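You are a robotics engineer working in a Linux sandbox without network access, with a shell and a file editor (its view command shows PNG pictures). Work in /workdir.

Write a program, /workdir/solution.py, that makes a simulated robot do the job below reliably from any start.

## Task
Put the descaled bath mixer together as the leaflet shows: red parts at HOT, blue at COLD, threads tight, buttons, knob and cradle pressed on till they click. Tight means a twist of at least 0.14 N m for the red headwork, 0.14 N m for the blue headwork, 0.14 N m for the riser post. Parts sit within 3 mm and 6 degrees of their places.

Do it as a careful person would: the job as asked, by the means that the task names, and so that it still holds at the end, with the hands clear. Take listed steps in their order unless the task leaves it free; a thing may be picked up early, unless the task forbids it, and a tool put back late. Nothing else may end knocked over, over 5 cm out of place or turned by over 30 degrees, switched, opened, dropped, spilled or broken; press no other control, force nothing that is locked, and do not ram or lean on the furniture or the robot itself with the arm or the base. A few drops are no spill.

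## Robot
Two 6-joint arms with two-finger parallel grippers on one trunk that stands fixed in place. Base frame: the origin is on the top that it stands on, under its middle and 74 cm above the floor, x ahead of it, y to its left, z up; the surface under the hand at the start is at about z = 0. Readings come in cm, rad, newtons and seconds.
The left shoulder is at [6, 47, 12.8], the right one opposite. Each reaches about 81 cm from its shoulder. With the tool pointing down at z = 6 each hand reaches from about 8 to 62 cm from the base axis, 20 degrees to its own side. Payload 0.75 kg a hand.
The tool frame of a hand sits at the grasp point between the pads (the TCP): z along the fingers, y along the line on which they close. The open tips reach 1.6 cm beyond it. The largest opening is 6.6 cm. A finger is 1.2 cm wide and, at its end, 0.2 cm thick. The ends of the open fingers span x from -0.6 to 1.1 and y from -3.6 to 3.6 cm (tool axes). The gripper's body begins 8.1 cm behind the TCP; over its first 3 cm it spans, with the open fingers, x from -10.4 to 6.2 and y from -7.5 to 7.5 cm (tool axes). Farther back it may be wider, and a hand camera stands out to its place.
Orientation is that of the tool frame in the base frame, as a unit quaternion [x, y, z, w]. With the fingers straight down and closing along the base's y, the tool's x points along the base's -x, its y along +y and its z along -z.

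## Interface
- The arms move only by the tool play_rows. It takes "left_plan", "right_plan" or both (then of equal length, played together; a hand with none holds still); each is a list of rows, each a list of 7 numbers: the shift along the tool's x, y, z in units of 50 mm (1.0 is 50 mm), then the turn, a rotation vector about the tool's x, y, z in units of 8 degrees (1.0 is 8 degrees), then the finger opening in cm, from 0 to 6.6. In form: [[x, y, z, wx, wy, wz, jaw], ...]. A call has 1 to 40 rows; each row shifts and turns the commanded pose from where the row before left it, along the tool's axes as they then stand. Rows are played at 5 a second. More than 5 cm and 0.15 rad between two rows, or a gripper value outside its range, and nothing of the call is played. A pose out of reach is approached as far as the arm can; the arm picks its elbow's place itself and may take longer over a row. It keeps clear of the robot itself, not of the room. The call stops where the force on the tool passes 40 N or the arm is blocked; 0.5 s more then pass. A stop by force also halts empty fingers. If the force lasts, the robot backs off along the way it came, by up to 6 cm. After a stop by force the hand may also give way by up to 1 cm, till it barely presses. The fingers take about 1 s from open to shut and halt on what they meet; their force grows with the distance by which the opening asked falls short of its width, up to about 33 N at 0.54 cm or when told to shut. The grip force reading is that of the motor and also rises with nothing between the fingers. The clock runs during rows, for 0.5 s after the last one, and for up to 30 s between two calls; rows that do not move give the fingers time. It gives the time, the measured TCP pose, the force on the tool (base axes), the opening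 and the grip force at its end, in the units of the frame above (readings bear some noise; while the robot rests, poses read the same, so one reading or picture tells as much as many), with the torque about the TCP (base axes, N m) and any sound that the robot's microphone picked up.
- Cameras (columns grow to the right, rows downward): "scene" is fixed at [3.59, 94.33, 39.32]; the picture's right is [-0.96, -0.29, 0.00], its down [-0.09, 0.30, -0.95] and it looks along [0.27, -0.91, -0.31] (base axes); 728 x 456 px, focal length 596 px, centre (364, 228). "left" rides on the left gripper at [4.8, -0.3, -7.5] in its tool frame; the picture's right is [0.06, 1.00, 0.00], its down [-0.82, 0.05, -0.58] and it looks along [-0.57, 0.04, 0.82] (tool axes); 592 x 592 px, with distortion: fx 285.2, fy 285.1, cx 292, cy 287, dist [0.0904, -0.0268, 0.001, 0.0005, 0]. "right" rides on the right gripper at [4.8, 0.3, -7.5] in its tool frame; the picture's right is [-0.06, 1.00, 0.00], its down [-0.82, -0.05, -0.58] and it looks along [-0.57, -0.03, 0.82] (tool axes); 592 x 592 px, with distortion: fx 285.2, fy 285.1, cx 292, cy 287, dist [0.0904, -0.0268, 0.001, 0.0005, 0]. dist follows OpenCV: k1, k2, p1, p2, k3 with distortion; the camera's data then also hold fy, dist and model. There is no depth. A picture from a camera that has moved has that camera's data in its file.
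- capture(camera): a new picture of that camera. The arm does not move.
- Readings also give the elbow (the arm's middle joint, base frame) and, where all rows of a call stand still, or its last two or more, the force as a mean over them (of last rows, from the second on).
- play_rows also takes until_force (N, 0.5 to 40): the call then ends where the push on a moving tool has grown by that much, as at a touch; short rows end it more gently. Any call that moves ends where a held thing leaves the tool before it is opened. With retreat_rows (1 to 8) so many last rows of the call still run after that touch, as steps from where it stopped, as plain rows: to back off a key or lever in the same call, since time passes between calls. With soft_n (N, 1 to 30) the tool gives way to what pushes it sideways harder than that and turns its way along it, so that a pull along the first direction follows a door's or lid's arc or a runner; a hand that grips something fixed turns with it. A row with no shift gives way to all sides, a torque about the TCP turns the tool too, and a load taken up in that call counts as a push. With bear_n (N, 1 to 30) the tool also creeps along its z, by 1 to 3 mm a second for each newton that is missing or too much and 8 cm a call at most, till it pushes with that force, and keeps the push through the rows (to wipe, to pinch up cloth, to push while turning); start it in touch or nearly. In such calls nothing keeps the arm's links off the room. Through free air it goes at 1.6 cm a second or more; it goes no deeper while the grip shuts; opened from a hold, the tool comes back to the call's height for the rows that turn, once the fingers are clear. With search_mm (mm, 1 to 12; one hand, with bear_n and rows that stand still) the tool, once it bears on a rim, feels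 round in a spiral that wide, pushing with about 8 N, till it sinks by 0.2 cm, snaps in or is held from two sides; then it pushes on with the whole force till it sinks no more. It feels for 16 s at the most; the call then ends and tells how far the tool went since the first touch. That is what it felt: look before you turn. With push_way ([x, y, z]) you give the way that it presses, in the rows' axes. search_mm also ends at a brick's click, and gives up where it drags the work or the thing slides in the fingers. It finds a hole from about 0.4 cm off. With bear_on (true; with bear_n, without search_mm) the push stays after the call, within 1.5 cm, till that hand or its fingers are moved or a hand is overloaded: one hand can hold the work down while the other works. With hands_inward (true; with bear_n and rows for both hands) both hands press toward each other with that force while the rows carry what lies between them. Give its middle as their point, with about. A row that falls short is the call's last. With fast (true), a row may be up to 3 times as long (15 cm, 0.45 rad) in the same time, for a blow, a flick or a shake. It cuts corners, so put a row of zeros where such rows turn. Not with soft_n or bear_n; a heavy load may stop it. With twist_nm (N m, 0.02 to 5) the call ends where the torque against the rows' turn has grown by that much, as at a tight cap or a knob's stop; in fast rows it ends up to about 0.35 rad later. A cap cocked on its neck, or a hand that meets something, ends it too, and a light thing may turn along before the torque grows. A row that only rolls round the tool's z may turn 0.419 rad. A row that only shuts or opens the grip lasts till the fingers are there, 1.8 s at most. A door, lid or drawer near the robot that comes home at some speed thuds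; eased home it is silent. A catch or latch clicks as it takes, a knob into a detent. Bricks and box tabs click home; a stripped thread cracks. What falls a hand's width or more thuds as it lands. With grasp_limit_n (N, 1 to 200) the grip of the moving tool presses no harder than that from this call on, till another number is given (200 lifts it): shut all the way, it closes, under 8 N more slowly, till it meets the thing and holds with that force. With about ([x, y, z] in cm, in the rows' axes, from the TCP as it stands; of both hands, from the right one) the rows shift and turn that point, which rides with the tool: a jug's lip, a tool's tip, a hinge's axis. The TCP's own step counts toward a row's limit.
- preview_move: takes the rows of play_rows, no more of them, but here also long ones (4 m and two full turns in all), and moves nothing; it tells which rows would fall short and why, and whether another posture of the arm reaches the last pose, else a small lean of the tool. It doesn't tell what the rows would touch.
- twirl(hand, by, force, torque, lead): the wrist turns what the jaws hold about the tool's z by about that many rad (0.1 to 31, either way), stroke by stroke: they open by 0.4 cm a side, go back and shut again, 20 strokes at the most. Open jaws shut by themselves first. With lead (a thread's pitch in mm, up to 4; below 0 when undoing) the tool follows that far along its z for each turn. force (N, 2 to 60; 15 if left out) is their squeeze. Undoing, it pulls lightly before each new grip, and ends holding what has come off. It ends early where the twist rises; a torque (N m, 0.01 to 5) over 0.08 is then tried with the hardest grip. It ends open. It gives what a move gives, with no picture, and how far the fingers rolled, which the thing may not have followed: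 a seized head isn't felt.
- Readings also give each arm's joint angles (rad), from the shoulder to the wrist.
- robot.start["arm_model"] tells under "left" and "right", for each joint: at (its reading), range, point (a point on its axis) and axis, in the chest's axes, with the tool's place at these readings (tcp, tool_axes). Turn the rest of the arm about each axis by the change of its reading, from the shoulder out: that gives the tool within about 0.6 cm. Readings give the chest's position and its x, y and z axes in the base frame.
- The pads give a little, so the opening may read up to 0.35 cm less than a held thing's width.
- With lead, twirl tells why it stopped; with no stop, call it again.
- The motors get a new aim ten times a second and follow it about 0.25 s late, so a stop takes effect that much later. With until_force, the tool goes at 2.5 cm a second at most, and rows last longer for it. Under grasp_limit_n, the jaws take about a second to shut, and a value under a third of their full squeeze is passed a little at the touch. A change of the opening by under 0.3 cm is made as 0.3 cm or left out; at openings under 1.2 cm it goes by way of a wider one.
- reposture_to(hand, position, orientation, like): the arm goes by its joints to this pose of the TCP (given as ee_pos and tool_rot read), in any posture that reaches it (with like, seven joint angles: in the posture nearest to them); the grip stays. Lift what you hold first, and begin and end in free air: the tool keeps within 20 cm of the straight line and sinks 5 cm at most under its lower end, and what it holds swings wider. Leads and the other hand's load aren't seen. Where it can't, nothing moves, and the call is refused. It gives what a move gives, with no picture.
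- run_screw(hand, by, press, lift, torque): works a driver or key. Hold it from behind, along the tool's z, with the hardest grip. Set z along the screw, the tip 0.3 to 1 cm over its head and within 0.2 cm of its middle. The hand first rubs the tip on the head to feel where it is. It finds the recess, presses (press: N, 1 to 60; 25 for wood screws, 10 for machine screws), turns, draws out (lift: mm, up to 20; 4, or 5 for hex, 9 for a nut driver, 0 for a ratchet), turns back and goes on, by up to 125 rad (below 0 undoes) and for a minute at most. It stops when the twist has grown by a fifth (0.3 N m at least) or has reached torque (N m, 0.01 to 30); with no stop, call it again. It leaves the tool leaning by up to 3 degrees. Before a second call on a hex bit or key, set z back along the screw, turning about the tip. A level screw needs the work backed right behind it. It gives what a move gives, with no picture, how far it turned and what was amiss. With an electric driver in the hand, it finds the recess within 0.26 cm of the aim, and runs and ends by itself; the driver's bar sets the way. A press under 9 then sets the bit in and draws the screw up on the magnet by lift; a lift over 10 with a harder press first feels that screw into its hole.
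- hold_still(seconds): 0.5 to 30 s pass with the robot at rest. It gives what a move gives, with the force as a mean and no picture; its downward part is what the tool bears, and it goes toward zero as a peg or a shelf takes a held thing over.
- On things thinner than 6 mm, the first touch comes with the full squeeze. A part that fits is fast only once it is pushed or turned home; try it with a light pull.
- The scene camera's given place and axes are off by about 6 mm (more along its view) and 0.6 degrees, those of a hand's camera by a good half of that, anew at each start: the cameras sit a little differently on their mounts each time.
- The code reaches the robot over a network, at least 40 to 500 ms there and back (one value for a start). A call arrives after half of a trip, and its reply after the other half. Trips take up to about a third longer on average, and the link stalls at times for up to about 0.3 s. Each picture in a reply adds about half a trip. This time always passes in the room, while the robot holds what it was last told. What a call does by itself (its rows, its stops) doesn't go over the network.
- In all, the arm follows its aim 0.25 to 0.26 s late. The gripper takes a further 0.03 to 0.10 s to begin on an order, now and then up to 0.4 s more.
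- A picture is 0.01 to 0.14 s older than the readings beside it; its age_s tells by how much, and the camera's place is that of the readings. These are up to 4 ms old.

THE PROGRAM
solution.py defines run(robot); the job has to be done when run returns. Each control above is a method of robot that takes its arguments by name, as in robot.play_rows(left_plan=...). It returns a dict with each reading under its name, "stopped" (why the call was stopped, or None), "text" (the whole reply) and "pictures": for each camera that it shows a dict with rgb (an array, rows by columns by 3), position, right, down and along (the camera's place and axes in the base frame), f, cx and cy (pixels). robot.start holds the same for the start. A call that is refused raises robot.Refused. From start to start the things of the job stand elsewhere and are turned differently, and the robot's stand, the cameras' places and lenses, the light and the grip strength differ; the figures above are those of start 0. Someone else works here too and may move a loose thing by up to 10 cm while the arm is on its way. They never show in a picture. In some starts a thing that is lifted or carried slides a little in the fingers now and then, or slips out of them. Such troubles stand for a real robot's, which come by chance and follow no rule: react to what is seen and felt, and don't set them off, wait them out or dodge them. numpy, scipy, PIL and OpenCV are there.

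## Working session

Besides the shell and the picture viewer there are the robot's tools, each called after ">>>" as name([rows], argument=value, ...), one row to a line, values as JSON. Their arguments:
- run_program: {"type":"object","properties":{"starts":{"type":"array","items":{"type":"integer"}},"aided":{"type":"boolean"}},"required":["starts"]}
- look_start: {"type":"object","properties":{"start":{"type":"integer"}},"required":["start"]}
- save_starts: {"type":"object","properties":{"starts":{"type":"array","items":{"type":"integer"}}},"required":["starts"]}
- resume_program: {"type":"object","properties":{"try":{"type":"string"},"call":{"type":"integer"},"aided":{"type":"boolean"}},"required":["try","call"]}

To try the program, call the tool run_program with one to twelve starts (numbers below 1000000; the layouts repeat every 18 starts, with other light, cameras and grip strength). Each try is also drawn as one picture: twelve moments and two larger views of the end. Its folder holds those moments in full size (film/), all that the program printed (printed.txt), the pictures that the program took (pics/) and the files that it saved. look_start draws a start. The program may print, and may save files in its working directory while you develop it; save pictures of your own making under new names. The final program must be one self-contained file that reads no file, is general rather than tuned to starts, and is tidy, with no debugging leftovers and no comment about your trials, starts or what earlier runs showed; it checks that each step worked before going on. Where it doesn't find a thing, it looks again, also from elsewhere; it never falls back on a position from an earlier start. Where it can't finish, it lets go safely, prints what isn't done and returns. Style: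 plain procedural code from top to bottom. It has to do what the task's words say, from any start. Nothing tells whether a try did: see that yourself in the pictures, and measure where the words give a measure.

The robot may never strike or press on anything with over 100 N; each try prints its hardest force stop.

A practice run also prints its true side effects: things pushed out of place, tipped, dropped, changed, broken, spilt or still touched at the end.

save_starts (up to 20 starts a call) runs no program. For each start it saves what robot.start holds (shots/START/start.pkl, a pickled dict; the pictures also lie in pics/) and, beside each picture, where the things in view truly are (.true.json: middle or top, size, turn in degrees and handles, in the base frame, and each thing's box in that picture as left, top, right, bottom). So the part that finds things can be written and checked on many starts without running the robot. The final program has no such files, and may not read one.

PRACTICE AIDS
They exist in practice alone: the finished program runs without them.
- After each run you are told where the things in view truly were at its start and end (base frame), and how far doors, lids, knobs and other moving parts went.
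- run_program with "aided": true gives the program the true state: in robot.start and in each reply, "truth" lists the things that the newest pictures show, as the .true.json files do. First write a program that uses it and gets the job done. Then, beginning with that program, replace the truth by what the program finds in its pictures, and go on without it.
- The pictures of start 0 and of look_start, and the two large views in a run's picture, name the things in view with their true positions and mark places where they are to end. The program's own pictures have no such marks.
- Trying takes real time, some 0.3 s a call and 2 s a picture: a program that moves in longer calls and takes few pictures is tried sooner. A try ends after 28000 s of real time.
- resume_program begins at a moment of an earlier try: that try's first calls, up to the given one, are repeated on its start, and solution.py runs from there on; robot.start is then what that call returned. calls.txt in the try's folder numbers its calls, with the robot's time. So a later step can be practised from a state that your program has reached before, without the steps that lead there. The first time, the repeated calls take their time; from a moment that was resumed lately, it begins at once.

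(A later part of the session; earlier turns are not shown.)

```bash
cd /workdir && cat src/p7_plan.py src/p8_job.py
```

```text
# ---------------------------------------------------------------- planning
# A grip is the pose of the tool in the frame of the part that it holds.

PAD = vec(0.25, 0, 0.8)
BACK_OFF = vec(-1.5, 0, -2.5)

# For each part: the points that may lie between the pads, its width there,
# the turns round its axis at which it may be taken (first, step) and the most that the tool may lean to it.
GRIPS = {
    "piston": ([(0, 0, 2.6)], 1.6, (0, 15), 110),
    "jumper": ([(0, 0, 1.8), (0, 0, 2.4)], 0.6, (0, 15), 110),
    "headwork": ([(0, 0, 1.5), (0, 0, 1.8)], 2.8, (0, 30), 110),
    "shroud": ([(0, 0, 1.3)], 4.0, (0, 15), 110),
    "handle": ([(0, 0, 1.5)], 2.2, (45, 90), 20),
    "knob": ([(0, 0, 1.4)], 2.1, (0, 15), 110),
    "button": ([(0, 0, 0.8), (0, 0, 1.1)], 2.1, (0, 15), 110),
    "riser": ([(0, 0, 4.4), (0, 0, 6.0)], 1.4, (0, 15), 110),
    "cradle": ([(0, 0, 1.3)], 1.8, (0, 180), 30),
    "handset": ([(-0.8, 0, 0)], 2.2, (0, 180), 40)}


def box_points(low, high, step):
    axes = [np.linspace(a, b, int((b - a) / step + 0.99) + 1) for a, b in zip(low, high)]
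    return np.stack(np.meshgrid(*axes), -1).reshape(-1, 3)


FINGER = np.vstack([box_points((np.interp(back, (-1.6, 7), (-0.16, -3.2)), np.interp(back, (-1.6, 7), (0, 0.8)), -back),
                               (np.interp(back, (-1.6, 7), (0.83, 2.9)), np.interp(back, (-1.6, 4.4), (0.15, 2.7)), -back),
                               1.3 + 0.3 * back)
                    for back in (-1.6, -1.2, -0.7, -0.1, 0.7, 1.7, 3, 4.4, 6.5)])
PALM = np.vstack([box_points((-4, -7.5, -11.5), (3, 7.5, -8.1), 3.5), box_points((-11.5, -2.2, -13.5), (-5.5, 2.2, -8.3), 3),
                  box_points((4, -1, -10), (6.2, 1, -7.3), 3), box_points((-3.5, -3.5, -23), (3.5, 3.5, -15), 4)])


def family(kind):
    return kind.split()[-1]


def symmetries(kind):
    return np.linspace(0, 2 * np.pi, KINDS[kind][1] or 24, endpoint=False)


def hand_points(opening):
    """Points on the hand, and the distance that each should keep."""
    points = np.vstack([on_finger(FINGER, -1, opening), on_finger(FINGER, 1, opening), PALM])
    return points, np.interp(-points[:, 2], (-1.6, 0, 8), (0.5, 0.6, 2.0))


def room(poses, points, margins, tree):
    """For each pose, the least share of its margin that a point keeps from the things and the ground."""
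    placed = np.array([carry(pose, points) for pose in poses])
    distance = tree.query(placed, distance_upper_bound=np.max(margins))[0]
    distance = np.minimum(distance, placed[..., 2] - ground_height(placed, 0.2) + 0.35)
    return np.minimum((distance / margins).min(1), 1)


def strain(hand, pose):
    """How awkward a tool pose is for the arm; infinite where it cannot be held."""
    arm, q = ARM[hand], joints_for(hand, pose)
    if q is None:
        return np.inf
    bend = q[2] - np.arctan2(arm["upper"][0], arm["upper"][2])
    spare = np.r_[q - arm["low"], arm["high"] - q, q[4] - 0.25, bend - 0.25]
    if spare.min() < 0.06:
        return np.inf
    return 0.02 / spare.min() + 3 * max(0, 0.7 - bend) + 2 * max(0, 0.7 - q[4]) + 0.03 * abs(q[[3, 5]]).sum()


def pose_cost(hand, poses, opening, tree):
    """The cost of working through these tool poses, of which the first is the tightest."""
    cost = max(strain(hand, pose) for pose in poses)
    if cost == np.inf:
        return cost
    share = room(poses, *hand_points(opening), tree).min()
    return cost + 6 * (1 - share) + 0.8 * angle(poses[0][1][:, 2], -UP) if share > 0.55 else np.inf


def grips_of(kind):
    """Yields what tells each grip from the others, and the grip."""
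    points, _, (first, step), most = GRIPS[family(kind)]
    for point, shallow, lean, turn in product(points, (0, 0.35), range(-most, most + 1, 10), range(first, 360, step)):
        R = rot_z(np.radians(turn)) @ rot_y(np.radians(lean)) @ DOWN
        yield (point, shallow, lean, turn), (vec(*point) - R @ (PAD + shallow * UP), R)


def approach_opening(kind):
    return GRIPS[family(kind)][1] + 1.5


def release_opening(kind):
    return GRIPS[family(kind)][1] + 1.0


def alike_poses(thing):
    """The thing's pose, with a round one's y axis level; a lying piston also the other way round."""
    position, R = thing["pose"]
    if KINDS[thing["kind"]][1] == 0:
        R = rot_z(np.arctan2(R[1, 2], R[0, 2])) @ rot_y(angle(R[:, 2], UP))
    if thing["kind"] == "piston":
        return [(position, R), chain((position, R), (3.2 * UP, rot_y(np.pi)))]
    return [(position, R)]


def pick_options(thing):
    """All ways to take a thing where it is, as (cost, hand, key, grip, tool pose)."""
    tree, options = solid(THINGS), []
    for pose in alike_poses(thing):
        for key, grip in grips_of(thing["kind"]):
            at = chain(pose, grip)
            if at[1][2, 2] > -0.6 or abs(at[1][2, 1]) > 0.5:
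                continue
            for hand in HANDS:
                cost = pose_cost(hand, [at, shifted(at, 1.5 * UP), shifted(at, 5 * UP)], approach_opening(thing["kind"]), tree)
                if cost < np.inf:
                    options.append((cost + abs(at[1][2, 1]) + 3 * key[1], hand, key, grip, at))
    return sorted(options, key=lambda option: option[0])


def release_height(goal, grip):
    """How far above its seat a part has to be let go, for the fingers to stay over the mouth of a bore."""
    if goal.get("how") not in ("drop", "screw"):
        return 0.0
    tips = carry(grip, FINGER[FINGER[:, 2] > -1])[:, 2].min()
    return max(goal["mouth"] - tips + 0.4, 0.3)


def put_option(hand, kind, grip, goal, tree):
    """The cost of the best way to bring a held part to its goal, and the part's pose there."""
    best = np.inf, None
    for spin in goal["spins"]:
        seat = goal["pose"][0], goal["pose"][1] @ rot_z(spin)
        at = chain(seat, grip)
        hover = shifted(at, (goal["mouth"] + 0.8) * UP)
        poses = [shifted(at, release_height(goal, grip) * UP), hover, chain(hover, (BACK_OFF, EYE))]
        best = min(best, (pose_cost(hand, poses, release_opening(kind), tree), seat), key=lambda option: option[0])
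    return best[0] + (goal.get("how") == "drop") * release_height(goal, grip) / 2, best[1]


def direct_plan(thing, goal, options):
    """The best way to take a thing and bring it to its goal with one hand, as (cost, hand, grip, tool pose, seat)."""
    tree, known = solid([other for other in THINGS if other is not thing]), {}
    best = (np.inf,)
    for cost, hand, key, grip, at in options:
        if cost > best[0]:
            break
        key = hand, key[:3] if len(goal["spins"]) > 6 else key
        if key not in known:
            known[key] = put_option(hand, thing["kind"], grip, goal, tree)
            best = min(best, (cost + known[key][0], hand, grip, at, known[key][1]), key=lambda plan: plan[0])
    return best


def free_spots(thing):
    """Places on the bare table with room round them, those that both hands reach first."""
    grid = np.mgrid[14:44:2, -40:41:2, 0:1].reshape(3, -1).T * 1.0
    reach = norm(thing["shape"]["centres"][:, :2]).max() + 2.5
    others = solid([other for other in THINGS if other is not thing])
    flat = ground_height(grid, reach - 1.5) == ground_height(grid, 1.5 - reach)
    grid[:, 2] = ground_height(grid)
    clear = np.min([others.query(grid + z * UP)[0] for z in (1, 4, 7)], 0)
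    far = np.max([norm(grid - ARM[hand]["shoulder"]) for hand in HANDS], 0) - 1.5 * np.minimum(clear, 7)
    spots = []
    for k in np.argsort(far):
        if flat[k] and clear[k] > reach and all(norm(grid[k] - spot) > 6 for spot in spots):
            spots.append(grid[k])
    return spots


def relay_plan(thing, goal, options):
    """A way to set a thing down from where it can be brought to its goal; and the goal of that first leg."""
    kind, found, start = thing["kind"], [], thing["pose"]
    for tilt in KINDS[kind][2][:2]:
        for spot in free_spots(thing)[:5]:
            repeats = 1 if tilt else KINDS[kind][1] or 8
            for yaw in np.arange(0, 6.2 / repeats, np.pi / 4):
                R = rot_z(yaw) @ rot_x(np.radians(tilt))
                rest = {"pose": (spot + template(thing["shape"], R)[0], R), "mouth": 0.3, "spins": symmetries(kind)}
                first = direct_plan(thing, rest, options)
                if first[0] < np.inf:
                    thing["pose"] = rest["pose"]
                    found.append((first[0] + min(direct_plan(thing, goal, pick_options(thing))[0], 20), first, rest))
                    thing["pose"] = start
            if found and min(item[0] for item in found) < 6:
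                break
        if found and min(item[0] for item in found) < 20:
            break
    return min(found, key=lambda item: item[0]) if found else (np.inf, None, None)


def travel(hand, goal, jaw=None):
    """Takes the arm to these joint readings, lifting it from the shoulder as far as the way needs."""
    arm, start = ARM[hand], ARM[hand]["q"]
    points, margins = hand_points(arm["opening"] if jaw is None else jaw)
    if arm["held"]:
        load = carry(inverse(arm["grip"]), arm["held"]["shape"]["centres"][::12])
        points, margins = np.vstack([points, load]), np.r_[margins, np.full(len(load), 0.6)]
    tree, lift, best = solid([thing for thing in THINGS if thing is not arm["held"]]), vec(0, -1, 0, 0, 0, 0), (np.inf,)
    for up, down in sorted(np.mgrid[0:7, 0:7].reshape(2, -1).T.tolist(), key=sum):
        corners = [start, start + lift * 0.08 * up, goal + lift * 0.08 * down, goal]
        legs = [joint_line(hand, a, b) for a, b in zip(corners, corners[1:])]
        path = np.array([start] + sum(legs, []))
        poses = [true_tool(hand, q, arm["play"]) for q in np.vstack([path[1:-1], (path[1:] + path[:-1]) / 2])]
        away = np.array([min(norm(pose[0] - true_tool(hand, q, arm["play"])[0]) for q in (start, goal)) for pose in poses])
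        share = room(poses, points, margins + np.minimum(0.3 * away, 1.5)[:, None], tree)[away > 1]
        cost = 0.03 * (up + down) + 4 * (1 - share.min(initial=1))
        best = min(best, (cost, legs, up, down), key=lambda option: option[0])
        if best[0] <= 0.03 * (up + down + 1):
            break
    dbg("travel", hand, best[0], best[2:], level=2)  #DEV
    return follow(hand, sum([leg + leg[-1:] for leg in best[1] if abs(leg[-1] - start).max() > 1e-9], []) or [goal], jaw)


# ---------------------------------------------------------------- the job
# For each step: the part, its place on the mixer, how far above that it first meets the mixer, and what makes it fast.

HOT, COLD = -9, 9
STEPS = (("piston", (0, 0, 5.9), 3.18, "drop"),
         ("jumper", (HOT, 0, 5.0), 3.47, "drop"),
         ("jumper", (COLD, 0, 5.0), 3.47, "drop"),
         ("red headwork", (HOT, 0, 7.67), 0.8, "screw"),
         ("blue headwork", (COLD, 0, 7.67), 0.8, "screw"),
         ("shroud", (HOT, 0, 8.47), 6.0, "set"),
         ("shroud", (COLD, 0, 8.47), 6.0, "set"),
         ("handle", (HOT, 0, 11.6), 2.87, "set"),
         ("handle", (COLD, 0, 11.6), 2.87, "set"),
         ("knob", (0, -5.6, 8.1), 1.1, "press"),
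         ("red button", (HOT, 0, 13.6), 0.87, "press"),
         ("blue button", (COLD, 0, 13.6), 0.87, "press"),
         ("riser", (0, 0, 8.27), 0.81, "screw"),
         ("cradle", (0, 0, 17.77), 1.2, "press"),
         ("handset", (0.28, 0, 21.05), 2.4, "lay"))


def mixer():
    return next(thing for thing in THINGS if thing["kind"] == "mixer")


def goal_of(step):
    kind, place, mouth, how = step
    spins = symmetries("riser" if how == "screw" else kind)
    return {"pose": chain(mixer()["pose"], (vec(*place), EYE)), "mouth": mouth, "spins": spins, "how": how}


def park(hand):
    s = np.sign(ARM[hand]["shoulder"][1])
    q = solve(hand, (vec(22, 46 * s, 24), DOWN))
    if abs(q - ARM[hand]["q"]).max() > 0.1:
        travel(hand, q) if THINGS else follow(hand, joint_line(hand, ARM[hand]["q"], q))


def work_with(hand):
    park(HANDS[1 - HANDS.index(hand)])


def survey():
    views = []
    for hand in HANDS:
        work_with(hand)
        for pose in survey_poses(hand):
            follow(hand, joint_line(hand, ARM[hand]["q"], solve(hand, pose)), OPEN, rest=0)
            views.append(look(hand))
    support = calibrate(views)
    dbg("support", support)  #DEV
    for hand in HANDS:
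        learn_table_colour(hand, [view for view in views if view["hand"] == hand])
    missing = find(list(SLABS), views, *TABLE)
    level_world(views)
    find_leaflet()
    for hand in HANDS:
        foot = lathe([(10, 0, BLACK), (10, 7, BLACK), (6, 8, BLACK), (6, 17, BLACK), (0, 17)], ORIGIN, circle(48), 1)
        THINGS.append({"kind": "arm", "shape": joined(foot), "pose": (ARM[hand]["shoulder"] * vec(1, 1, 0), EYE)})
    missing += find([step[0] for step in STEPS], views, *TABLE)
    for thing in THINGS:
        stand_upright(thing)
    dbg("missing", missing)  #DEV


def stand_upright(thing):
    """Sets a thing that is seen to stand nearly upright on level ground exactly so."""
    position, R = thing["pose"]
    floor = ground_height(position)
    if angle(R[:, 2], UP) < 0.1 and abs(position[2] - floor) < 0.25:
        thing["pose"] = np.r_[position[:2], floor], swing(R[:, 2], UP) @ R
        return True
    return False


def sight_loose(thing, view):
    """Fits a thing on the table to a new picture; tells whether it is still there."""
    tilt = 0.01 if stand_upright(thing) else 0.06
    seen = settle(dict(thing), [view], [0.3, 0.3, 0.08, tilt, tilt, 0.1], (0.5, 0.25, 0.1))
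    dbg("loose", thing["kind"], seen["pose"][0] - thing["pose"][0], np.array(seen["detail"]))  #DEV
    show(view, seen, "loose")  #DEV
    if seen["match"] > 0.4:
        thing.update(seen)
    return seen["match"] > 0.4


def sight_held(hand, view, spread):
    """Fits the held part to a picture, in the tool's frame."""
    arm = ARM[hand]
    inside = dict(view, camera=camera_mount(hand))
    inside["clear"] = clear_pixels(view)
    thing = dict(arm["held"], pose=inverse(arm["grip"]))
    A = lever(thing["pose"][0] - PAD)
    settle(thing, [inside], A @ np.diag(np.square(spread)) @ A.T, (3 * spread[0], 0.15, 0.08))
    dbg("held", gap(thing["pose"], inverse(arm["grip"])) * vec(10, 10, 10, 57, 57, 57), np.array(thing["detail"]))  #DEV
    show(inside, thing, "held")  #DEV
    arm["grip"] = inverse(thing["pose"])
    view["clear"] = inside["clear"] & (draw(inside, thing["shape"], thing["pose"])[0] == 0)
    return thing["match"]


def sight_mixer(view, spread, reaches):
    thing = mixer()
    before = thing["pose"]
    A = lever(before[0] - view["camera"][0] - 12 * view["camera"][1][:, 2])
    thing["pose"], edges, _ = fit(thing["shape"], before, [view], A @ np.diag(np.square(spread)) @ A.T, reaches, shake=0.005)
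    dbg("mixer", gap(thing["pose"], before) * vec(10, 10, 10, 57, 57, 57), edges)  #DEV
    show(view, thing, "mixer")  #DEV
    return edges


def take(thing, hand, grip, at):
    arm, kind = ARM[hand], thing["kind"]
    work_with(hand)
    hover = shifted(at, 5 * UP)
    travel(hand, joints_for(hand, hover), OPEN)
    before = chain(at, inverse(grip))
    part = chain(inverse(thing["pose"]), before)
    if not sight_loose(thing, look(hand)):
        return False
    at = chain(chain(thing["pose"], part), grip)
    slide(hand, shifted(at, 2.5 * UP), jaw=approach_opening(kind), rest=2)
    miss = slide(hand, at, free=False)
    dbg("at part", 10 * miss)  #DEV
    if norm(miss) > 0.15:
        miss = slide(hand, at, free=False)
        dbg("at part", 10 * miss)  #DEV
    part = chain(inverse(tool(hand)), chain(thing["pose"], part))
    set_jaw(hand, 0)
    dbg("opening", arm["opening"], JOB["reply"][hand + "_grasp_force"])  #DEV
    if arm["opening"] < GRIPS[family(kind)][1] - 0.55:
        set_jaw(hand, approach_opening(kind))
        slide(hand, hover)
        return False
    axis = part[1][:, 0 if kind == "handset" else 2]
    point = local(part, PAD) * (vec(1, 0, 0) if kind == "handset" else UP)
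    R = swing(axis, axis * vec(1, 0, 1)) @ part[1]
    arm.update(held=thing, grip=inverse((carry(part, point) * vec(1, 0, 1) - R @ point, R)))
    slide(hand, shifted(tool(hand), 4 * UP))
    return True


def held_pose(hand):
    return chain(tool(hand), inverse(ARM[hand]["grip"]))


def bring(hand, seat, height, **options):
    """Moves the held part to a height over its seat; tells by how much it misses that."""
    slide(hand, chain(shifted(seat, height * UP), ARM[hand]["grip"]), **options)
    miss = held_pose(hand)[0] - seat[0] - height * UP
    dbg("bring %.2f" % height, 10 * miss, np.degrees(angle(held_pose(hand)[1][:, 2], seat[1][:, 2])), ARM[hand]["force"])  #DEV
    return miss


def let_go(hand):
    arm = ARM[hand]
    thing, arm["held"] = arm["held"], None
    thing["pose"] = held_pose(hand)
    follow(hand, [arm["q"]], rest=0, free=False)
    set_jaw(hand, release_opening(thing["kind"]))
    path = straight_line(hand, tool(hand), shifted(tool(hand), 3 * UP))
    follow(hand, path or [arm["q"] - vec(0, 0.06, 0, 0, 0, 0)], rest=0)
    set_jaw(hand, OPEN)


def put(hand, goal, step=None):
    arm = ARM[hand]
    thing = arm["held"]
    cost, seat = put_option(hand, thing["kind"], arm["grip"], goal, solid([other for other in THINGS if other is not thing]))
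    if seat is None:
        seat = goal["seat"]
    mouth, release = goal["mouth"], release_height(goal, arm["grip"])
    hover = chain(shifted(seat, (mouth + 0.8) * UP), arm["grip"])
    travel(hand, joints_for(hand, chain(hover, (BACK_OFF, EYE))))
    dbg("opening", arm["opening"])  #DEV
    view = look(hand)
    sight_held(hand, view, (0.12, 0.03, 0.1, 0.015, 0.06, 0.05))
    if step:
        on_mixer = chain(inverse(mixer()["pose"]), seat)
        sight_mixer(view, (0.25, 0.25, 0.12, 0.004, 0.004, 0.01), (0.5, 0.2, 0.08))
        seat = chain(mixer()["pose"], on_mixer)
    bring(hand, seat, mouth + 0.9)
    if step:
        view = look(hand)
        sight_held(hand, view, (0.05, 0.02, 0.05, 0.01, 0.02, 0.02))
        sight_mixer(view, (0.08, 0.08, 0.05, 0.002, 0.002, 0.004), (0.15, 0.08))
        seat = chain(mixer()["pose"], on_mixer)
    for height in (0.55, 0.3):
        bring(hand, seat, mouth + height)
    height, searched = mouth, False
    while height > release - 0.25:
        height -= 0.35 if height > mouth - 1 or height < release + 1 else 0.7
        miss = bring(hand, seat, height, free=False, step=0.3)
        if miss[2] > 0.45:
            tell(hand, thing, "blocked")  #DEV
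            if searched or not step or miss[2] + height < release + 0.2:
                break
            searched = True
            follow(hand, [arm["q"]], rest=0, free=False)
            reply = JOB["robot"].play_rows(**{hand + "_plan": [[0] * 7] * 3}, bear_n=8, search_mm=4,
                                           push_way=[float(x) for x in -read_pose(hand, JOB["reply"])[1][2]])
            take_readings(reply)
            arm["lag"] = np.zeros(6)
            dbg("search", 10 * (held_pose(hand)[0] - seat[0]))  #DEV
            tell(hand, thing, "searched")  #DEV
            seat = np.r_[held_pose(hand)[0][:2], seat[0][2]], seat[1]
            height = (held_pose(hand)[0] - seat[0])[2]
    if goal.get("how") == "press":
        for force in (10, 18, 28):
            push(hand, -force * UP, held_pose(hand)[0])
            dbg("push", force, 10 * (held_pose(hand)[0] - seat[0]), arm["force"])  #DEV
    tell(hand, thing, "down")  #DEV
    let_go(hand)
    view = look(hand)
    tell(None, thing, "free")  #DEV
    show(view, thing, "free")  #DEV


def screw(thing, step):
    goal = goal_of(step)
    height, width = {"headwork": (1.15, 2.8), "riser": (3.4, 1.4)}[family(step[0])]
    tree, options = solid(THINGS), []
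    for hand in HANDS:
        for spin in goal["spins"]:
            at = thing["pose"][0] + (height + 1.6) * UP, rot_z(spin) @ DOWN
            options.append((pose_cost(hand, [at], width + 1.5, tree), hand, at))
    cost, hand, at = min(options, key=lambda option: option[0])
    dbg("screw", hand, cost)  #DEV
    if cost == np.inf:
        return
    work_with(hand)
    above = joints_for(hand, at) - vec(0, 0.07, 0, 0, 0, 0)
    travel(hand, above, OPEN)
    view = look(hand)
    sight_mixer(view, (0.25, 0.25, 0.12, 0.004, 0.004, 0.01), (0.5, 0.2, 0.08))
    seat = goal_of(step)["pose"]
    at = np.r_[seat[0][:2], at[0][2]], at[1]
    follow(hand, joint_line(hand, ARM[hand]["q"], joints_for(hand, at) - vec(0, 0.015, 0, 0, 0, 0)), width + 1.5, rest=2)
    dbg("at screw", 10 * slide(hand, at), 10 * slide(hand, at))  #DEV
    for _ in range(3):
        reply = JOB["robot"].twirl(hand=hand, by=12.0, force=25, torque=0.3, lead=2.0)
        take_readings(reply)
        ARM[hand].update(lag=np.zeros(6), jaw=ARM[hand]["opening"])
        dbg("twirl", 10 * (tool(hand)[0] - at[0]), reply["stopped"])  #DEV
        tell(hand, thing, "twirled")  #DEV
        if tool(hand)[0][2] < at[0][2] - 1.0 or "twist" in reply["text"] or "tight" in reply["text"]:
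            break
    set_jaw(hand, OPEN)
    follow(hand, joint_line(hand, ARM[hand]["q"], ARM[hand]["q"] - vec(0, 0.07, 0, 0, 0, 0)))


def install(step):
    for attempt in range(4):
        goal, plans = goal_of(step), []
        for thing in THINGS:
            if thing["kind"] == step[0]:
                options = pick_options(thing)
                plans.append((direct_plan(thing, goal, options), thing, options))
        if not plans:
            return False
        plan, thing, options = min(plans, key=lambda item: item[0][0])
        relay = plan[0] > 5 and relay_plan(thing, goal, options)
        if relay and relay[0] + 1 < plan[0]:
            _, plan, goal = relay
        if plan[0] == np.inf:
            dbg("NO PLAN", step, len(options))  #DEV
            return False
        cost, hand, grip, at, goal["seat"] = plan
        dbg("PLAN", step[:2], "direct" if "how" in goal else "relay", hand, cost, "lean %d" % np.degrees(np.arcsin(grip[1][2, 0])), middle_of(thing))  #DEV
        if not take(thing, hand, grip, at):
            continue
        put(hand, goal, step if "how" in goal else None)
        if "how" not in goal:
            continue
        if goal["how"] == "screw":
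            screw(thing, step)
        THINGS[:] = [other for other in THINGS if other is not thing]
        if goal["how"] != "drop":
            mixer()["shape"] = joined(mixer()["shape"], moved(thing["shape"], (vec(*step[1]), EYE)))
        return True
    return False


def run(robot):
    begin(robot)
    survey()
    for step in STEPS:
        if not install(step):
            print("Not done:", step[0])
    for hand in HANDS:
        park(hand)
```

```bash
cd /workdir && cat m_dev.py devhook.py build.py lg.sh lib.py t_plan.py t_find.py; ls runs
```

```text
NAMES={'mixer':'bath mixer body','jumper':'washer jumper','shroud':'bell shroud','piston':'diverter piston','handle':'cross handle','handset':'shower handset','red button':'red index button','blue button':'blue index button','knob':'diverter knob','riser':'riser post','cradle':'handset cradle'}
def show(v,thing,tag):
    u=project(v,local(v['camera'],points_of(thing)))[0]; c=(u.min(0)+u.max(0))/2; h=np.ptp(u,axis=0).max()*0.75+10
    if tag=='mixer' or h>230: c,h=vec(290,230),230
    s=180/h; M=np.array([[s,0,180-s*c[0]],[0,s,180-s*c[1]]]); im=cv2.warpAffine(v['rgb'][:,:,::-1].copy(),M,(360,360),flags=cv2.INTER_CUBIC)
    for p in outline_points(v,thing['shape'],thing['pose'])[1]@M[:,:2].T+M[:,2]: cv2.circle(im,tuple(np.int32(p*16).tolist()),12,(0,255,0),-1,cv2.LINE_AA,4)
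    cv2.imwrite('s%04d_%s.jpg'%(LAST['n'],tag),im)
def tell(hand,thing,tag):
    """true place of the thing on the mixer"""
    if not LAST['truth']: return
    if hand: look(hand)
    T=LAST['truth']; m=[t for t in T if t['name']=='bath mixer body']
    if m: LAST['m']=m[0]
    if 'm' not in LAST: return
    m=LAST['m']; R=rot_z(np.radians(m['yaw'])); M=(vec(*m['centre'])*vec(1,1,0)+R@vec(0,2.3,0),R)
    p=held_pose(hand)[0] if hand and ARM[hand]['held'] else thing['pose'][0]
    c=[t for t in T if t['name']==NAMES.get(thing['kind'],thing['kind'])]
    if not c: return dbg('TRUE',tag,'unseen')
    t=min(c,key=lambda t:norm(vec(*t['centre'])-p)); q=thing['shape']['quads'].reshape(-1,3); mid=(q.min(0)+q.max(0))/2
    dbg('TRUE',tag,thing['kind'],local(M,vec(*t['centre']))-mid,'tilt',t['tilt'],'yaw',(t['yaw']-m['yaw']+180)%360-180,'mixer',m['centre'],m['yaw'])
"""dev: wraps the robot so that every call and reply is recorded; dbg() goes to dbg.txt"""
import pickle,time,os,cv2,numpy as np
T0=time.time(); REC=[]; LAST={'t':0.0,'n':0,'truth':None}
def dbg(*a,level=1):
    with np.printoptions(precision=2,suppress=True,linewidth=220):
        s=' '.join(('%.3g'%x if isinstance(x,(float,np.floating)) else str(x)) for x in a)
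    with open('dbg.txt','a') as f: f.write(('  ' if level>1 else '')+'[%d %.0fs] '%(LAST['n'],LAST['t'])+s+'\n')
def keep(name,k,r):
    d={a:b for a,b in r.items() if a!='pictures'}; d['pictures']={}
    for c,p in r.get('pictures',{}).items():
        f='im%04d_%s.png'%(LAST['n'],c[0]); cv2.imwrite(f,p['rgb'][:,:,::-1]); d['pictures'][c]=dict({a:b for a,b in p.items() if a!='rgb'},file=f)
    LAST['t']=r.get('time',LAST['t']); LAST['truth']=r.get('truth',LAST['truth'])
    with open('rec.pkl','ab') as f: pickle.dump((LAST['n'],name,k,d,time.time()-T0),f)
def stash(kind,**k):
    with open('stash.pkl','ab') as f: pickle.dump((LAST['n'],kind,k),f)
class Wrap:
    def __init__(s,robot): s.r=robot; s.start=robot.start; s.Refused=robot.Refused; keep('start',{},robot.start)
    def __getattr__(s,name):
        def f(**k):
            r=getattr(s.r,name)(**k); LAST['n']+=1; keep(name,k,r); return r
        return f
"""build.py [main.py]  -> dev solution.py ; build.py final -> clean solution.py"""
import sys,glob,re
src=''.join(open(f).read() for f in sorted(glob.glob('/workdir/src/p*.py')))
if sys.argv[1:]==['final']:
    out=''.join(l for l in src.splitlines(True) if not l.rstrip().endswith('#DEV'))
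else:
    main=open(sys.argv[1]).read() if len(sys.argv)>1 else ''
    out=("import os,sys\nos.environ['OMP_NUM_THREADS']=os.environ['OPENBLAS_NUM_THREADS']='1'\nsys.path.insert(0,'/workdir')\nfrom devhook import *\n"+src+'\ncv2.setNumThreads(1)\n'+main+
         "\n_run=run\ndef run(robot):\n    try: _run(Wrap(robot))\n    finally: dbg('END wall',round(time.time()-T0),'cpu',round(time.process_time()))\n")
compile(out,'solution.py','exec'); open('/workdir/solution.py','w').write(out); print('built',len(out.splitlines()),'lines')
#!/bin/bash
# lg.sh RUN [pattern]  -> filtered log
grep -v "^  " runs/$1/dbg.txt | sed -E 's/ \/ (left|right) joints allow a turn about the tool.s z of: \[[^]]*\]//; s/(left|right) joints allow a turn about the tool.s z of: \[[^]]*\]( \/ )?//' | grep -v "SAYS $" | grep -E "${2:-.}" | cut -c1-${3:-220}
"""dev: load the src modules into one namespace, plus helpers for old recordings"""
import os
os.environ.setdefault('OMP_NUM_THREADS','1'); os.environ.setdefault('OPENBLAS_NUM_THREADS','1')
import glob,pickle,sys,time
def dbg(*a,**k): pass
for _f in sorted(glob.glob('/workdir/src/p*.py')): exec(compile(open(_f).read(),_f,'exec'))
np.set_printoptions(precision=2,suppress=True,linewidth=170); cv2.setNumThreads(1)
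from mont import mont
deg=np.degrees; rad=np.radians
if 'clear_pixels' not in globals():
    def clear_pixels(v):
        m=ARM[v['hand']]['inside'].astype(np.uint8)
        cv2.fillPoly(m,[np.array([[0,235],[205,205],[205,250],[60,592],[0,592]]),np.array([[592,235],[378,205],[378,250],[510,592],[592,592]])],0); return m>0
def load_old(run):
    st=pickle.load(open(f'/workdir/shots/{run.split("start")[1]}/start.pkl','rb')); read_arm_model(st)
    for h in HANDS: read_camera(h,st); ARM[h].pop('mount_seen',None)
    V=[]; prev={}
    for d in pickle.load(open(f'/workdir/runs/{run}/log.pkl','rb')):
        h=d['h']
        if d['kind']=='play':
            q=solve(h,read_pose(h,d))
            if h in prev: ARM[h]['play']=np.clip(ARM[h]['play']+(q-prev[h])/0.004,-1,1)
            prev[h]=q
        else:
            pic=dict(d['cam'],rgb=cv2.imread(f'/workdir/runs/{run}/'+d['file'])[:,:,::-1].copy())
            v=make_view(h,pic,6.6); v['thing']=d.get('thing'); v['truth']=d.get('truth'); v['name']=run[4:]+' '+d['file'][2:5]; V.append(v)
    return V
def load_cal(run):
    V=load_old(run); cal,cams=pickle.load(open(f'/workdir/runs/{run}/cal.pkl','rb'))
    for h in HANDS: ARM[h]['cal']=cal[h]
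    for v,c in zip(V,cams): v['camera']=c
    return V
def records(run):
    out=[]
    with open(f'/workdir/runs/{run}/rec.pkl','rb') as f:
        while True:
            try: out.append(pickle.load(f))
            except EOFError: return out
def stashes(run):
    out=[]
    with open(f'/workdir/runs/{run}/stash.pkl','rb') as f:
        while True:
            try: out.append(pickle.load(f))
            except EOFError: return out
def with_rgb(run,d):
    d=dict(d,pictures={c:dict(p,rgb=cv2.imread(f'/workdir/runs/{run}/'+p['file'])[:,:,::-1].copy()) for c,p in d['pictures'].items()}); return d
def boot(run):
    R=records(run); st=with_rgb(run,R[0][3]); read_arm_model(st)
    for h in HANDS: ARM[h].pop('mount_seen',None); ARM[h].pop('q',None); read_camera(h,st)
    return R
def load_views(run,tags=None):
    R={r[0]:r for r in boot(run)}; V=[]
    for n,kind,k in stashes(run):
        if kind=='view' and (tags is None or k['tag'] in tags):
            h=k['hand']; ARM[h]['play']=k['play']; v=make_view(h,with_rgb(run,R[n][3])['pictures'][h],k['jaw'])
            v.update(tag=k['tag'],n=n,name=run[4:]+' %d'%n,meta=k); V.append(v)
    return V
def bgr(v): return v['rgb'][:,:,::-1].copy()
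import json
def truth(s):
    out=[]
    for f in glob.glob(f'/workdir/shots/{int(s)%18}/pics/*.true.json'):
        d=json.load(open(f)); d=d['things'] if isinstance(d,dict) else d
        for t in d:
            if not any(t['name']==o['name'] and t.get('centre')==o.get('centre') for o in out): out.append(t)
    return out
def overlay(v,shape,pose,out=400,pad=1.25,col=(0,255,0),more=()):
    u=project(v,local(v['camera'],carry(pose,shape['centres'])))[0]; c=(u.min(0)+u.max(0))/2; h=min(np.ptp(u,axis=0).max()*pad/2+4,330); s=out/2/h
    M=np.array([[s,0,out/2-s*c[0]],[0,s,out/2-s*c[1]]]); im=cv2.warpAffine(bgr(v),M,(out,out),flags=cv2.INTER_CUBIC)
    for sh,po,cl in [(shape,pose,col)]*any(col)+list(more):
        e,m,a,l=outline_points(v,sh,po)
        for p in m@M[:,:2].T+M[:,2]: cv2.circle(im,tuple(np.int32(p*16).tolist()),14,cl,-1,cv2.LINE_AA,4)
    return im

def load_any(run,fresh=False):
    """calibrated views of any run (cached)"""
    old=int(run[:3])<7
    V=load_old(run) if old else load_views(run,['survey'])
    f=f'/workdir/runs/{run}/cal3.pkl'
    if fresh or not os.path.exists(f):
        calibrate(V); pickle.dump(({h:ARM[h]['cal'] for h in HANDS},[v['camera'] for v in V],JOB['cloud']),open(f,'wb'))
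    cal,cams,JOB['cloud']=pickle.load(open(f,'rb'))
    for h in HANDS: ARM[h]['cal']=cal[h]
    for v,c in zip(V,cams): v['camera']=c
    return V

def load_state(run,n):
    """THINGS, cal and level as they were at the last look up to call n"""
    boot(run); k=[k for m,kind,k in stashes(run) if kind=='view' and m<=n][-1]
    for h in HANDS: ARM[h]['cal']=k['cal'][h]
    JOB['level']=k['level']; THINGS[:]=[new_thing(a,p) for a,p in k['things'] if a in KINDS]
    return k
from lib import *
import lib
def world(s):
    run='007_start%d'%s; JOB['level']=ORIGIN; V=load_any(run); f=f'runs/{run}/things.pkl'; THINGS.clear()
    for h in HANDS: learn_table_colour(h,[v for v in V if v['hand']==h])
    if not os.path.exists(f):
        find(list(SLABS),V,*TABLE); level_world(V); find_leaflet(); find([x[0] for x in STEPS],V,*TABLE)
        for t in THINGS: stand_upright(t)
        pickle.dump((THINGS,JOB['level']),open(f,'wb'))
    T,JOB['level']=pickle.load(open(f,'rb')); THINGS[:]=T
    for t in THINGS:
        if t['kind'] in KINDS: t['shape']=KINDS[t['kind']][0]
if __name__=='__main__':
  for s in map(int,sys.argv[1:]):
    world(s); out=[]; t0=time.time()
    for step in STEPS:
        goal=goal_of(step); plans=[]
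        for thing in THINGS:
            if thing['kind']==step[0]: o=pick_options(thing); plans.append((direct_plan(thing,goal,o),thing,o))
        plan,thing,o=min(plans,key=lambda a:a[0][0]); txt='%s %.1f'%(step[0].replace('headwork','hw').replace('button','bt'),plan[0])
        if plan[0]<np.inf: txt+=' %s%d'%(plan[1][0],round(deg(np.arcsin(plan[2][1][2,0]))))
        if plan[0]>5:
            t1=time.time(); r=relay_plan(thing,goal,o); txt+=' RELAY(%d) %.1f %.0fs'%(len(o),r[0],time.time()-t1)
        out.append(txt); THINGS[:]=[x for x in THINGS if x is not thing]
        if step[3]!='drop': mixer()['shape']=joined(mixer()['shape'],moved(thing['shape'],(vec(*step[1]),EYE)))
    print(s,'%.0fs'%(time.time()-t0),' | '.join(out),flush=True)
from lib import *
import lib
PARTS=['piston','jumper','jumper','red headwork','blue headwork','shroud','shroud','handle','handle','knob','red button','blue button','riser','cradle','handset']
f=open('find%s.txt'%sys.argv[1],'w')
def dbg(*a,**k): print(*[('%.2f'%x if isinstance(x,(float,np.floating)) else x) for x in a],file=f,flush=True)
lib.dbg=dbg
for s in map(int,sys.argv[1:]):
    JOB['level']=ORIGIN; run='007_start%d'%s; V=load_any(run); GT=pickle.load(open(f'runs/{run}/gt.pkl','rb')); THINGS.clear(); dbg('START',s)
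    for h in HANDS: learn_table_colour(h,[v for v in V if v['hand']==h])
    t=time.time(); a=find(list(SLABS),V,*TABLE); level_world(V); find_leaflet(); dbg('leaf',THINGS[-1]['pose'][0],np.ptp(THINGS[-1]['shape']['centres'],axis=0)); t1=time.time(); b=find(PARTS,V,*TABLE); t2=time.time()
    bad=[]
    for k,p,sup in GT:
        p=chain(JOB['level'],p); g=new_thing(k,p); c=[(norm(middle_of(g)-middle_of(x)),x) for x in THINGS if x['kind']==k]
        if not c: continue
        d,x=min(c,key=lambda a:a[0]); an=deg(angle(p[1][:,2],x['pose'][1][:,2]))
        if k=='piston': an=min(an,180-an)
        if d>0.15 or an>5: bad.append('%s %.2f %d (gt %.2f now %.2f)'%(k,d,an,sup,x['match']))
    print(s,'missing',a+b,'t %.0f %.0f'%(t1-t,t2-t1),[(x['kind'],round(float(x['match']),2)) for x in THINGS if x.get('match',1)<0.55],bad,flush=True)
002_start1
003_start0
004_start0
005_start0
005_start11
005_start2
006_start1
006_start14
007_start0
007_start1
007_start11
007_start2
007_start3
007_start5
007_start7
007_start9
008_start0
008_start1
008_start2
008_start3
009_start0
009_start11
009_start2
009_start3
009_start5
009_start9
```

```bash
cd /workdir && ./lg.sh 009_start0 . 200 | head -150
```

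```text
[38 66s] fingers left [-0.48 -0.06  0.42] [ 0.06 -0.33 -0.13] 0.795
[38 66s] fingers right [ 0.17  0.04 -0.22] [-0.12  0.01  0.18] 0.791
[38 66s] support [166 129 153 253 127  53  78 244 288 223  76 210 146 162  79 152 350 233]
[38 66s] level 0.00226 0.00383 -0.0488 [ 0.02  0.01  0.   -0.02 -0.02  0.  ]
[38 66s] missing []
[38 66s] PLAN ('piston', (0, 0, 5.9)) direct left 1.29 lean -10 [31.94 25.58  2.4 ]
[41 97s] loose piston [0.03 0.04 0.21] [0.69 1.   1.  ]
[43 100s] at part [-0.5  -0.25  0.7 ]
[44 101s] opening 1.5 33.1
[46 107s] opening 1.5
[47 107s] held [-0.74  0.36  0.09 -0.58 -0.18  1.78] [0.73 1.   1.  ]
[47 107s] mixer [ 0.9   1.39 -0.49 -0.32 -0.04  0.27] 0.649
[48 108s] bring 4.08 [-2.12 -0.94 -0.17] 0.234 [ 4.8 -5.2  0.8]
[49 108s] held [ 0.13  0.05 -0.   -0.12  0.37  0.12] [0.75 1.   1.  ]
[49 108s] mixer [-1.45  0.44 -0.28  0.21  0.13 -0.43] 0.625
[50 109s] bring 3.73 [-0.27 -0.73  1.68] 0.117 [ 3.  -6.1  0.1]
[51 110s] bring 3.48 [0.88 0.53 0.57] 0.109 [ 2.1 -2.1 -0.8]
[52 112s] bring 2.83 [ 0.63  0.31 -1.1 ] 0.261 [-0.3 -0.5  1.5]
[53 113s] bring 2.48 [ 0.31  0.21 -0.61] 0.0882 [-1.8  1.3  1.2]
[54 114s] bring 2.13 [ 0.55 -0.09  0.23] 0.156 [ 0.4 -0.9  2.4]
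[55 115s] bring 1.78 [ 0.6  -0.08 -0.19] 0.156 [0.1 0.7 2.4]
[56 116s] bring 1.43 [0.63 0.04 0.5 ] 0.156 [-0.9  1.8  6.5]
[57 116s] TRUE down piston [0.13 0.12 7.2 ] tilt 1 yaw -24 mixer [33.8, 4.1, 4.6] -94
[62 121s] TRUE free piston [0.14 0.02 7.2 ] tilt 0 yaw -24 mixer [33.8, 4.1, 4.6] -94
[62 121s] PLAN ('jumper', (-9, 0, 5.0)) direct left 1.78 lean 10 [37.85 40.69  2.3 ]
[64 132s] loose jumper [ 0.04 -0.1   0.19] [0.77 1.   1.  ]
[66 135s] at part [-1.    0.77  0.48]
[67 136s] opening 0.45 33.1
[69 142s] opening 0.45
[70 142s] held [-0.84 -0.05  0.28  0.07 -0.73  0.16] [0.69 1.   1.  ]
[70 142s] mixer [ 1.01  0.68  0.42 -0.02 -0.09  0.05] 0.636
[71 144s] bring 4.37 [-1.47  1.39 -2.93] 0.704 [ 4.8 -5.4  0.6]
[72 144s] held [ 0.15 -0.1  -0.15  0.19  0.52  0.15] [0.71 1.   1.  ]
[72 144s] mixer [-0.18 -0.18  0.12 -0.02 -0.05  0.15] 0.588
[73 145s] bring 4.02 [ 0.53 -0.55 -1.31] 0.148 [ 5.7 -5.9 -0.1]
[74 146s] bring 3.77 [-0.64  0.43  0.41] 0.217 [ 5.8 -5.6  0.4]
[75 147s] bring 3.12 [ 0.05 -0.25  1.35] 0.042 [-0.2 -1.5  1.9]
[76 148s] bring 2.77 [-0.67  0.35  0.42] 0.135 [ 0.1 -0.6  0.8]
[77 149s] bring 2.42 [-0.52  0.28  1.33] 0.0432 [ 1.1 -0.7  1.1]
[78 151s] bring 2.07 [-0.04 -0.18  1.02] 0.0441 [0.4 0.3 1.3]
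[79 152s] bring 1.72 [ 0.06 -0.29  3.51] 0.0442 [ 1.9 -1.1 14.8]
[80 152s] TRUE down jumper [-8.99  0.08  6.9 ] tilt 1 yaw 62 mixer [33.8, 4.1, 4.6] -94
[85 156s] TRUE free jumper [-8.99  0.08  6.9 ] tilt 0 yaw 62 mixer [33.8, 4.1, 4.6] -94
[85 156s] PLAN ('jumper', (9, 0, 5.0)) direct left 2.2 lean 20 [32.58 36.14  2.3 ]
[87 162s] loose jumper [ 0.03 -0.1   0.18] [0.72 1.   1.  ]
[89 165s] at part [0.31 0.29 0.67]
[90 166s] opening 0.47 33
[92 176s] opening 0.47
[93 176s] held [ 0.31 -0.42 -0.74  0.51  0.94  1.97] [0.71 1.   1.  ]
[93 176s] mixer [-0.99  0.52 -0.99  0.05  0.15  0.44] 0.71
[94 178s] bring 4.37 [-2.51 -1.23 -2.65] 0.395 [-4.4  6.1 -1.4]
[95 178s] held [ 0.1   0.13 -0.25 -0.14  0.06 -0.2 ] [0.73 1.   1.  ]
[95 178s] mixer [ 0.31 -1.09  0.58  0.09  0.1  -0.54] 0.633
[96 179s] bring 4.02 [ 1.23 -1.05  1.21] 0.52 [ 0.2  1.1 -0.3]
[97 180s] bring 3.77 [ 0.29  2.32 -1.92] 0.35 [ 4.7 -7.1  0.5]
[98 181s] bring 3.12 [ 0.99  0.88 -0.01] 0.336 [-1.4  3.5 -0.8]
[99 182s] bring 2.77 [0.9  0.03 1.12] 0.0899 [ 0.5 -0.7  1.5]
[100 184s] bring 2.42 [ 0.53 -0.48  2.95] 0.145 [ 3.7 -6.8  0.2]
[101 185s] bring 2.07 [ 0.07 -0.69  2.07] 0.158 [ 0.6 -1.1  2.3]
[102 186s] bring 1.72 [ 0.44 -0.66  3.63] 0.323 [0.4 0.4 8.7]
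[103 186s] TRUE down jumper [9.16 0.04 6.9 ] tilt 1 yaw 84 mixer [33.8, 4.1, 4.6] -94
[108 191s] TRUE free jumper [9.16 0.04 6.9 ] tilt 0 yaw 84 mixer [33.8, 4.1, 4.6] -94
[108 191s] PLAN ('red headwork', (-9, 0, 7.67)) relay left 3.85 lean -79 [26.43 43.38  1.24]
[110 211s] loose red headwork [ 0.15 -0.12  0.18] [0.71 1.   1.  ]
[112 214s] at part [0.79 0.83 0.39]
[113 215s] opening 2.92 33.1
[115 222s] opening 2.92
[116 222s] held [-0.13 -0.15 -0.12 -0.27  0.33 -0.66] [0.69 1.   1.  ]
[117 224s] bring 1.20 [-1.14 -0.69  0.37] 0.0315 [-0.2 -0.3  2.4]
[118 225s] bring 0.85 [ 0.54 -0.13 -0.02] 0.288 [-0.4 -0.8  1.6]
[119 226s] bring 0.60 [ 0.42  0.52 -0.62] 0.187 [-0.4  1.6  0.2]
[120 227s] bring -0.05 [ 0.62 -0.    1.96] 0.209 [ 0.7 -0.2  1.8]
[121 228s] bring -0.40 [ 0.79 -0.24  3.74] 0.13 [-0.5  1.2  3.5]
[122 228s] TRUE down red headwork [  5.4  -22.17  -2.1 ] tilt 90 yaw -85 mixer [33.8, 4.1, 4.6] -94
[127 232s] TRUE free red headwork [  5.4  -22.17  -2.1 ] tilt 90 yaw -85 mixer [33.8, 4.1, 4.6] -94
[127 232s] PLAN ('red headwork', (-9, 0, 7.67)) direct left 1.45 lean -70 [14.08 -0.02  1.27]
[129 236s] loose red headwork [ 0.01  0.09 -0.01] [0.69 1.   1.  ]
[131 239s] at part [-0.1   0.67  0.17]
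[132 241s] opening 2.91 33
[134 250s] opening 2.91
[135 250s] held [-0.24  0.06  0.42 -0.46 -0.42 -0.11] [0.69 1.   1.  ]
[135 250s] mixer [-0.07 -0.31  0.84  0.43  0.2  -0.15] 0.486
[136 251s] bring 1.70 [ 1.   -2.74  6.84] 0.949 [-0.6  2.5  5.1]
[137 251s] held [ 0.02  0.01 -0.03 -0.   -0.02 -0.  ] [0.68 1.   1.  ]
[137 251s] mixer [ 0.05  0.03 -0.2   0.   -0.1  -0.05] 0.55
[138 252s] bring 1.35 [ 0.87  0.38 -0.66] 0.558 [-1.1 -0.2  3.9]
[139 253s] bring 1.10 [0.82 1.14 0.61] 0.198 [-1.1 -1.   5. ]
[140 255s] bring 0.45 [0.98 0.09 6.79] 0.802 [-4.8  2.9 12.4]
[141 255s] TRUE blocked red headwork [-8.85 -0.41  8.8 ] tilt 14 yaw -31 mixer [33.8, 4.1, 4.6] -94
[143 272s] SAYS the left tool went since the first touch: [-0.48, 0.16, -0.45]
[143 272s] search [-3.52  1.14  6.9 ]
[144 272s] TRUE searched red headwork [-8.91 -1.02  8.5 ] tilt 15 yaw -32 mixer [33.8, 4.1, 4.6] -94
[145 274s] bring 0.34 [-0.15  0.    3.27] 0.935 [-1.6 -0.2 17.4]
[146 275s] bring -0.01 [-0.18  0.11  6.78] 0.815 [-0.2  0.3 17.5]
[147 275s] TRUE blocked red headwork [-8.91 -1.02  8.4 ] tilt 16 yaw -32 mixer [33.8, 4.1, 4.6] -94
[148 275s] TRUE down red headwork [-8.91 -1.02  8.4 ] tilt 16 yaw -32 mixer [33.8, 4.1, 4.6] -94
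[153 280s] TRUE free red headwork [-10.83  -0.85   8.  ] tilt 37 yaw -40 mixer [33.8, 4.1, 4.6] -94
[153 280s] screw left 0.026
[155 287s] mixer [ 0.48 -0.81 -0.04 -0.59 -0.41  0.49] 0.522
[158 290s] at screw [ 0.79 -0.17 -0.06] [ 0.38 -0.53 -0.36]
[159 350s] SAYS fingers rolled: 9.233 / strokes: 5 / stopped: the grip shut on nothing
[159 350s] twirl [-1.75  1.84  1.9 ] the grip shut on nothing
[160 350s] TRUE twirled red headwork [-7.59 -1.23  8.5 ] tilt 0 yaw -144 mixer [33.8, 4.1, 4.6] -94
[161 368s] SAYS fingers rolled: 1.047 / strokes: 1 / stopped: the grip shut on nothing
[161 368s] twirl [-1.7   0.15  4.33] the grip shut on nothing
[162 368s] TRUE twirled red headwork [-4.32 -6.41 -0.2 ] tilt 101 yaw 175 mixer [33.8, 4.1, 4.6] -94
[163 370s] SAYS fingers rolled: 0.0 / strokes: 0 / stopped: the jaws are shut, and hold nothing
[163 370s] twirl [-1.7   0.15  4.33] the jaws are shut, and hold nothing
[164 370s] TRUE twirled red headwork [-4.32 -6.41 -0.2 ] tilt 101 yaw 175 mixer [33.8, 4.1, 4.6] -94
[166 373s] PLAN ('blue headwork', (9, 0, 7.67)) direct left 1.51 lean 70 [47.68 34.72  2.14]
[168 380s] loose blue headwork [ 0.02 -0.16 -0.04] [0.68 1.   1.  ]
[170 382s] at part [ 0.05 -0.39  0.89]
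[171 384s] opening 2.91 33.2
[174 400s] opening 2.91
[175 400s] held [-0.55 -0.18 -0.7   0.65 -0.73  0.29] [0.65 1.   1.  ]
[175 400s] mixer [-1.01  2.44 -1.89 -0.07  0.11  0.57] 0.549
[176 401s] bring 1.70 [-3.24  1.02 -4.49] 0.415 [-3.4  5.7  1.1]
[177 401s] held [-0.31  0.06 -0.26  0.18 -1.18 -0.23] [0.64 1.   1.  ]
[177 401s] mixer [-1.24 -0.89  0.83  0.27  0.01 -0.23] 0.521
[178 402s] bring 1.35 [ 0.27 -0.51  0.88] 0.0914 [-1.8  5.4  0.8]
[179 403s] bring 1.10 [ 0.81 -0.56  3.15] 0.356 [-1.6  2.8  4.1]
[180 405s] bring 0.45 [ 1.01 -1.32  9.72] 1.06 [-3.7  1.   8.5]
[181 405s] TRUE blocked blue headwork [9.16 0.04 9.  ] tilt 2 yaw -90 mixer [33.8, 4.1, 4.6] -94
[183 422s] SAYS the left tool went since the first touch: [-1.18, 0.46, -0.82]
[183 422s] search [-9.23  3.31  5.88]
[184 422s] TRUE searched blue headwork [ 8.84 -1.18  8.5 ] tilt 0 yaw -83 mixer [33.8, 4.1, 4.6] -94
[185 424s] bring 0.24 [-0.31 -0.26  3.73] 0.7 [-3.4  4.9 13.8]
[186 425s] bring -0.11 [-0.27 -0.11  6.89] 0.661 [-4.1  4.3 15.5]
[187 425s] TRUE blocked blue headwork [ 8.84 -1.08  8.5 ] tilt 0 yaw -82 mixer [33.8, 4.1, 4.6] -94
[188 425s] TRUE down blue headwork [ 8.84 -1.08  8.5 ] tilt 0 yaw -82 mixer [33.8, 4.1, 4.6] -94
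[193 430s] TRUE free blue headwork [ 8.64 -1.09  8.5 ] tilt 0 yaw -81 mixer [33.8, 4.1, 4.6] -94
[193 430s] screw right 0.0349
[196 444s] mixer [ 2.33 -5.21  1.05  0.15  0.36 -0.72] 0.443
[199 447s] at screw [-1.68  2.05 12.88] [-1.59  2.15 12.77]
[200 510s] SAYS fingers rolled: 8.901 / strokes: 7
[200 510s] twirl [-11.98  -4.91  16.63] None
[201 510s] TRUE twirled blue headwork [10.04 -1.1   8.5 ] tilt 0 yaw 129 mixer [33.8, 4.1, 4.6] -94
[202 539s] SAYS fingers rolled: 3.142 / strokes: 2 / stopped: the grip shut on nothing
[202 539s] twirl [-13.35  -3.78  25.36] the grip shut on nothing
[203 539s] TRUE twirled blue headwork [ 9.66 -1.32  8.5 ] tilt 3 yaw -51 mixer [33.8, 4.1, 4.6] -94
[204 603s] SAYS fingers rolled: 9.32 / strokes: 7
[204 603s] twirl [-15.86   0.76  39.26] None
[205 603s] TRUE twirled blue headwork [ 9.06 -1.47  8.5 ] tilt 0 yaw 135 mixer [33.8, 4.1, 4.6] -94
[207 605s] PLAN ('shroud', (-9, 0, 8.47)) direct left 0.284 lean -10 [48.12 41.93  1.69]
[210 616s] loose shroud [-0.02  0.01  0.03] [0.63 1.   1.  ]
[212 619s] at part [1.13 0.92 0.45]
[213 620s] at part [1.14 0.73 0.05]
[214 621s] opening 3.82 33
[216 628s] opening 3.82
[217 628s] held [ 0.63 -0.08 -0.08  0.2  -0.49 -0.32] [0.67 0.69 1.  ]
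```

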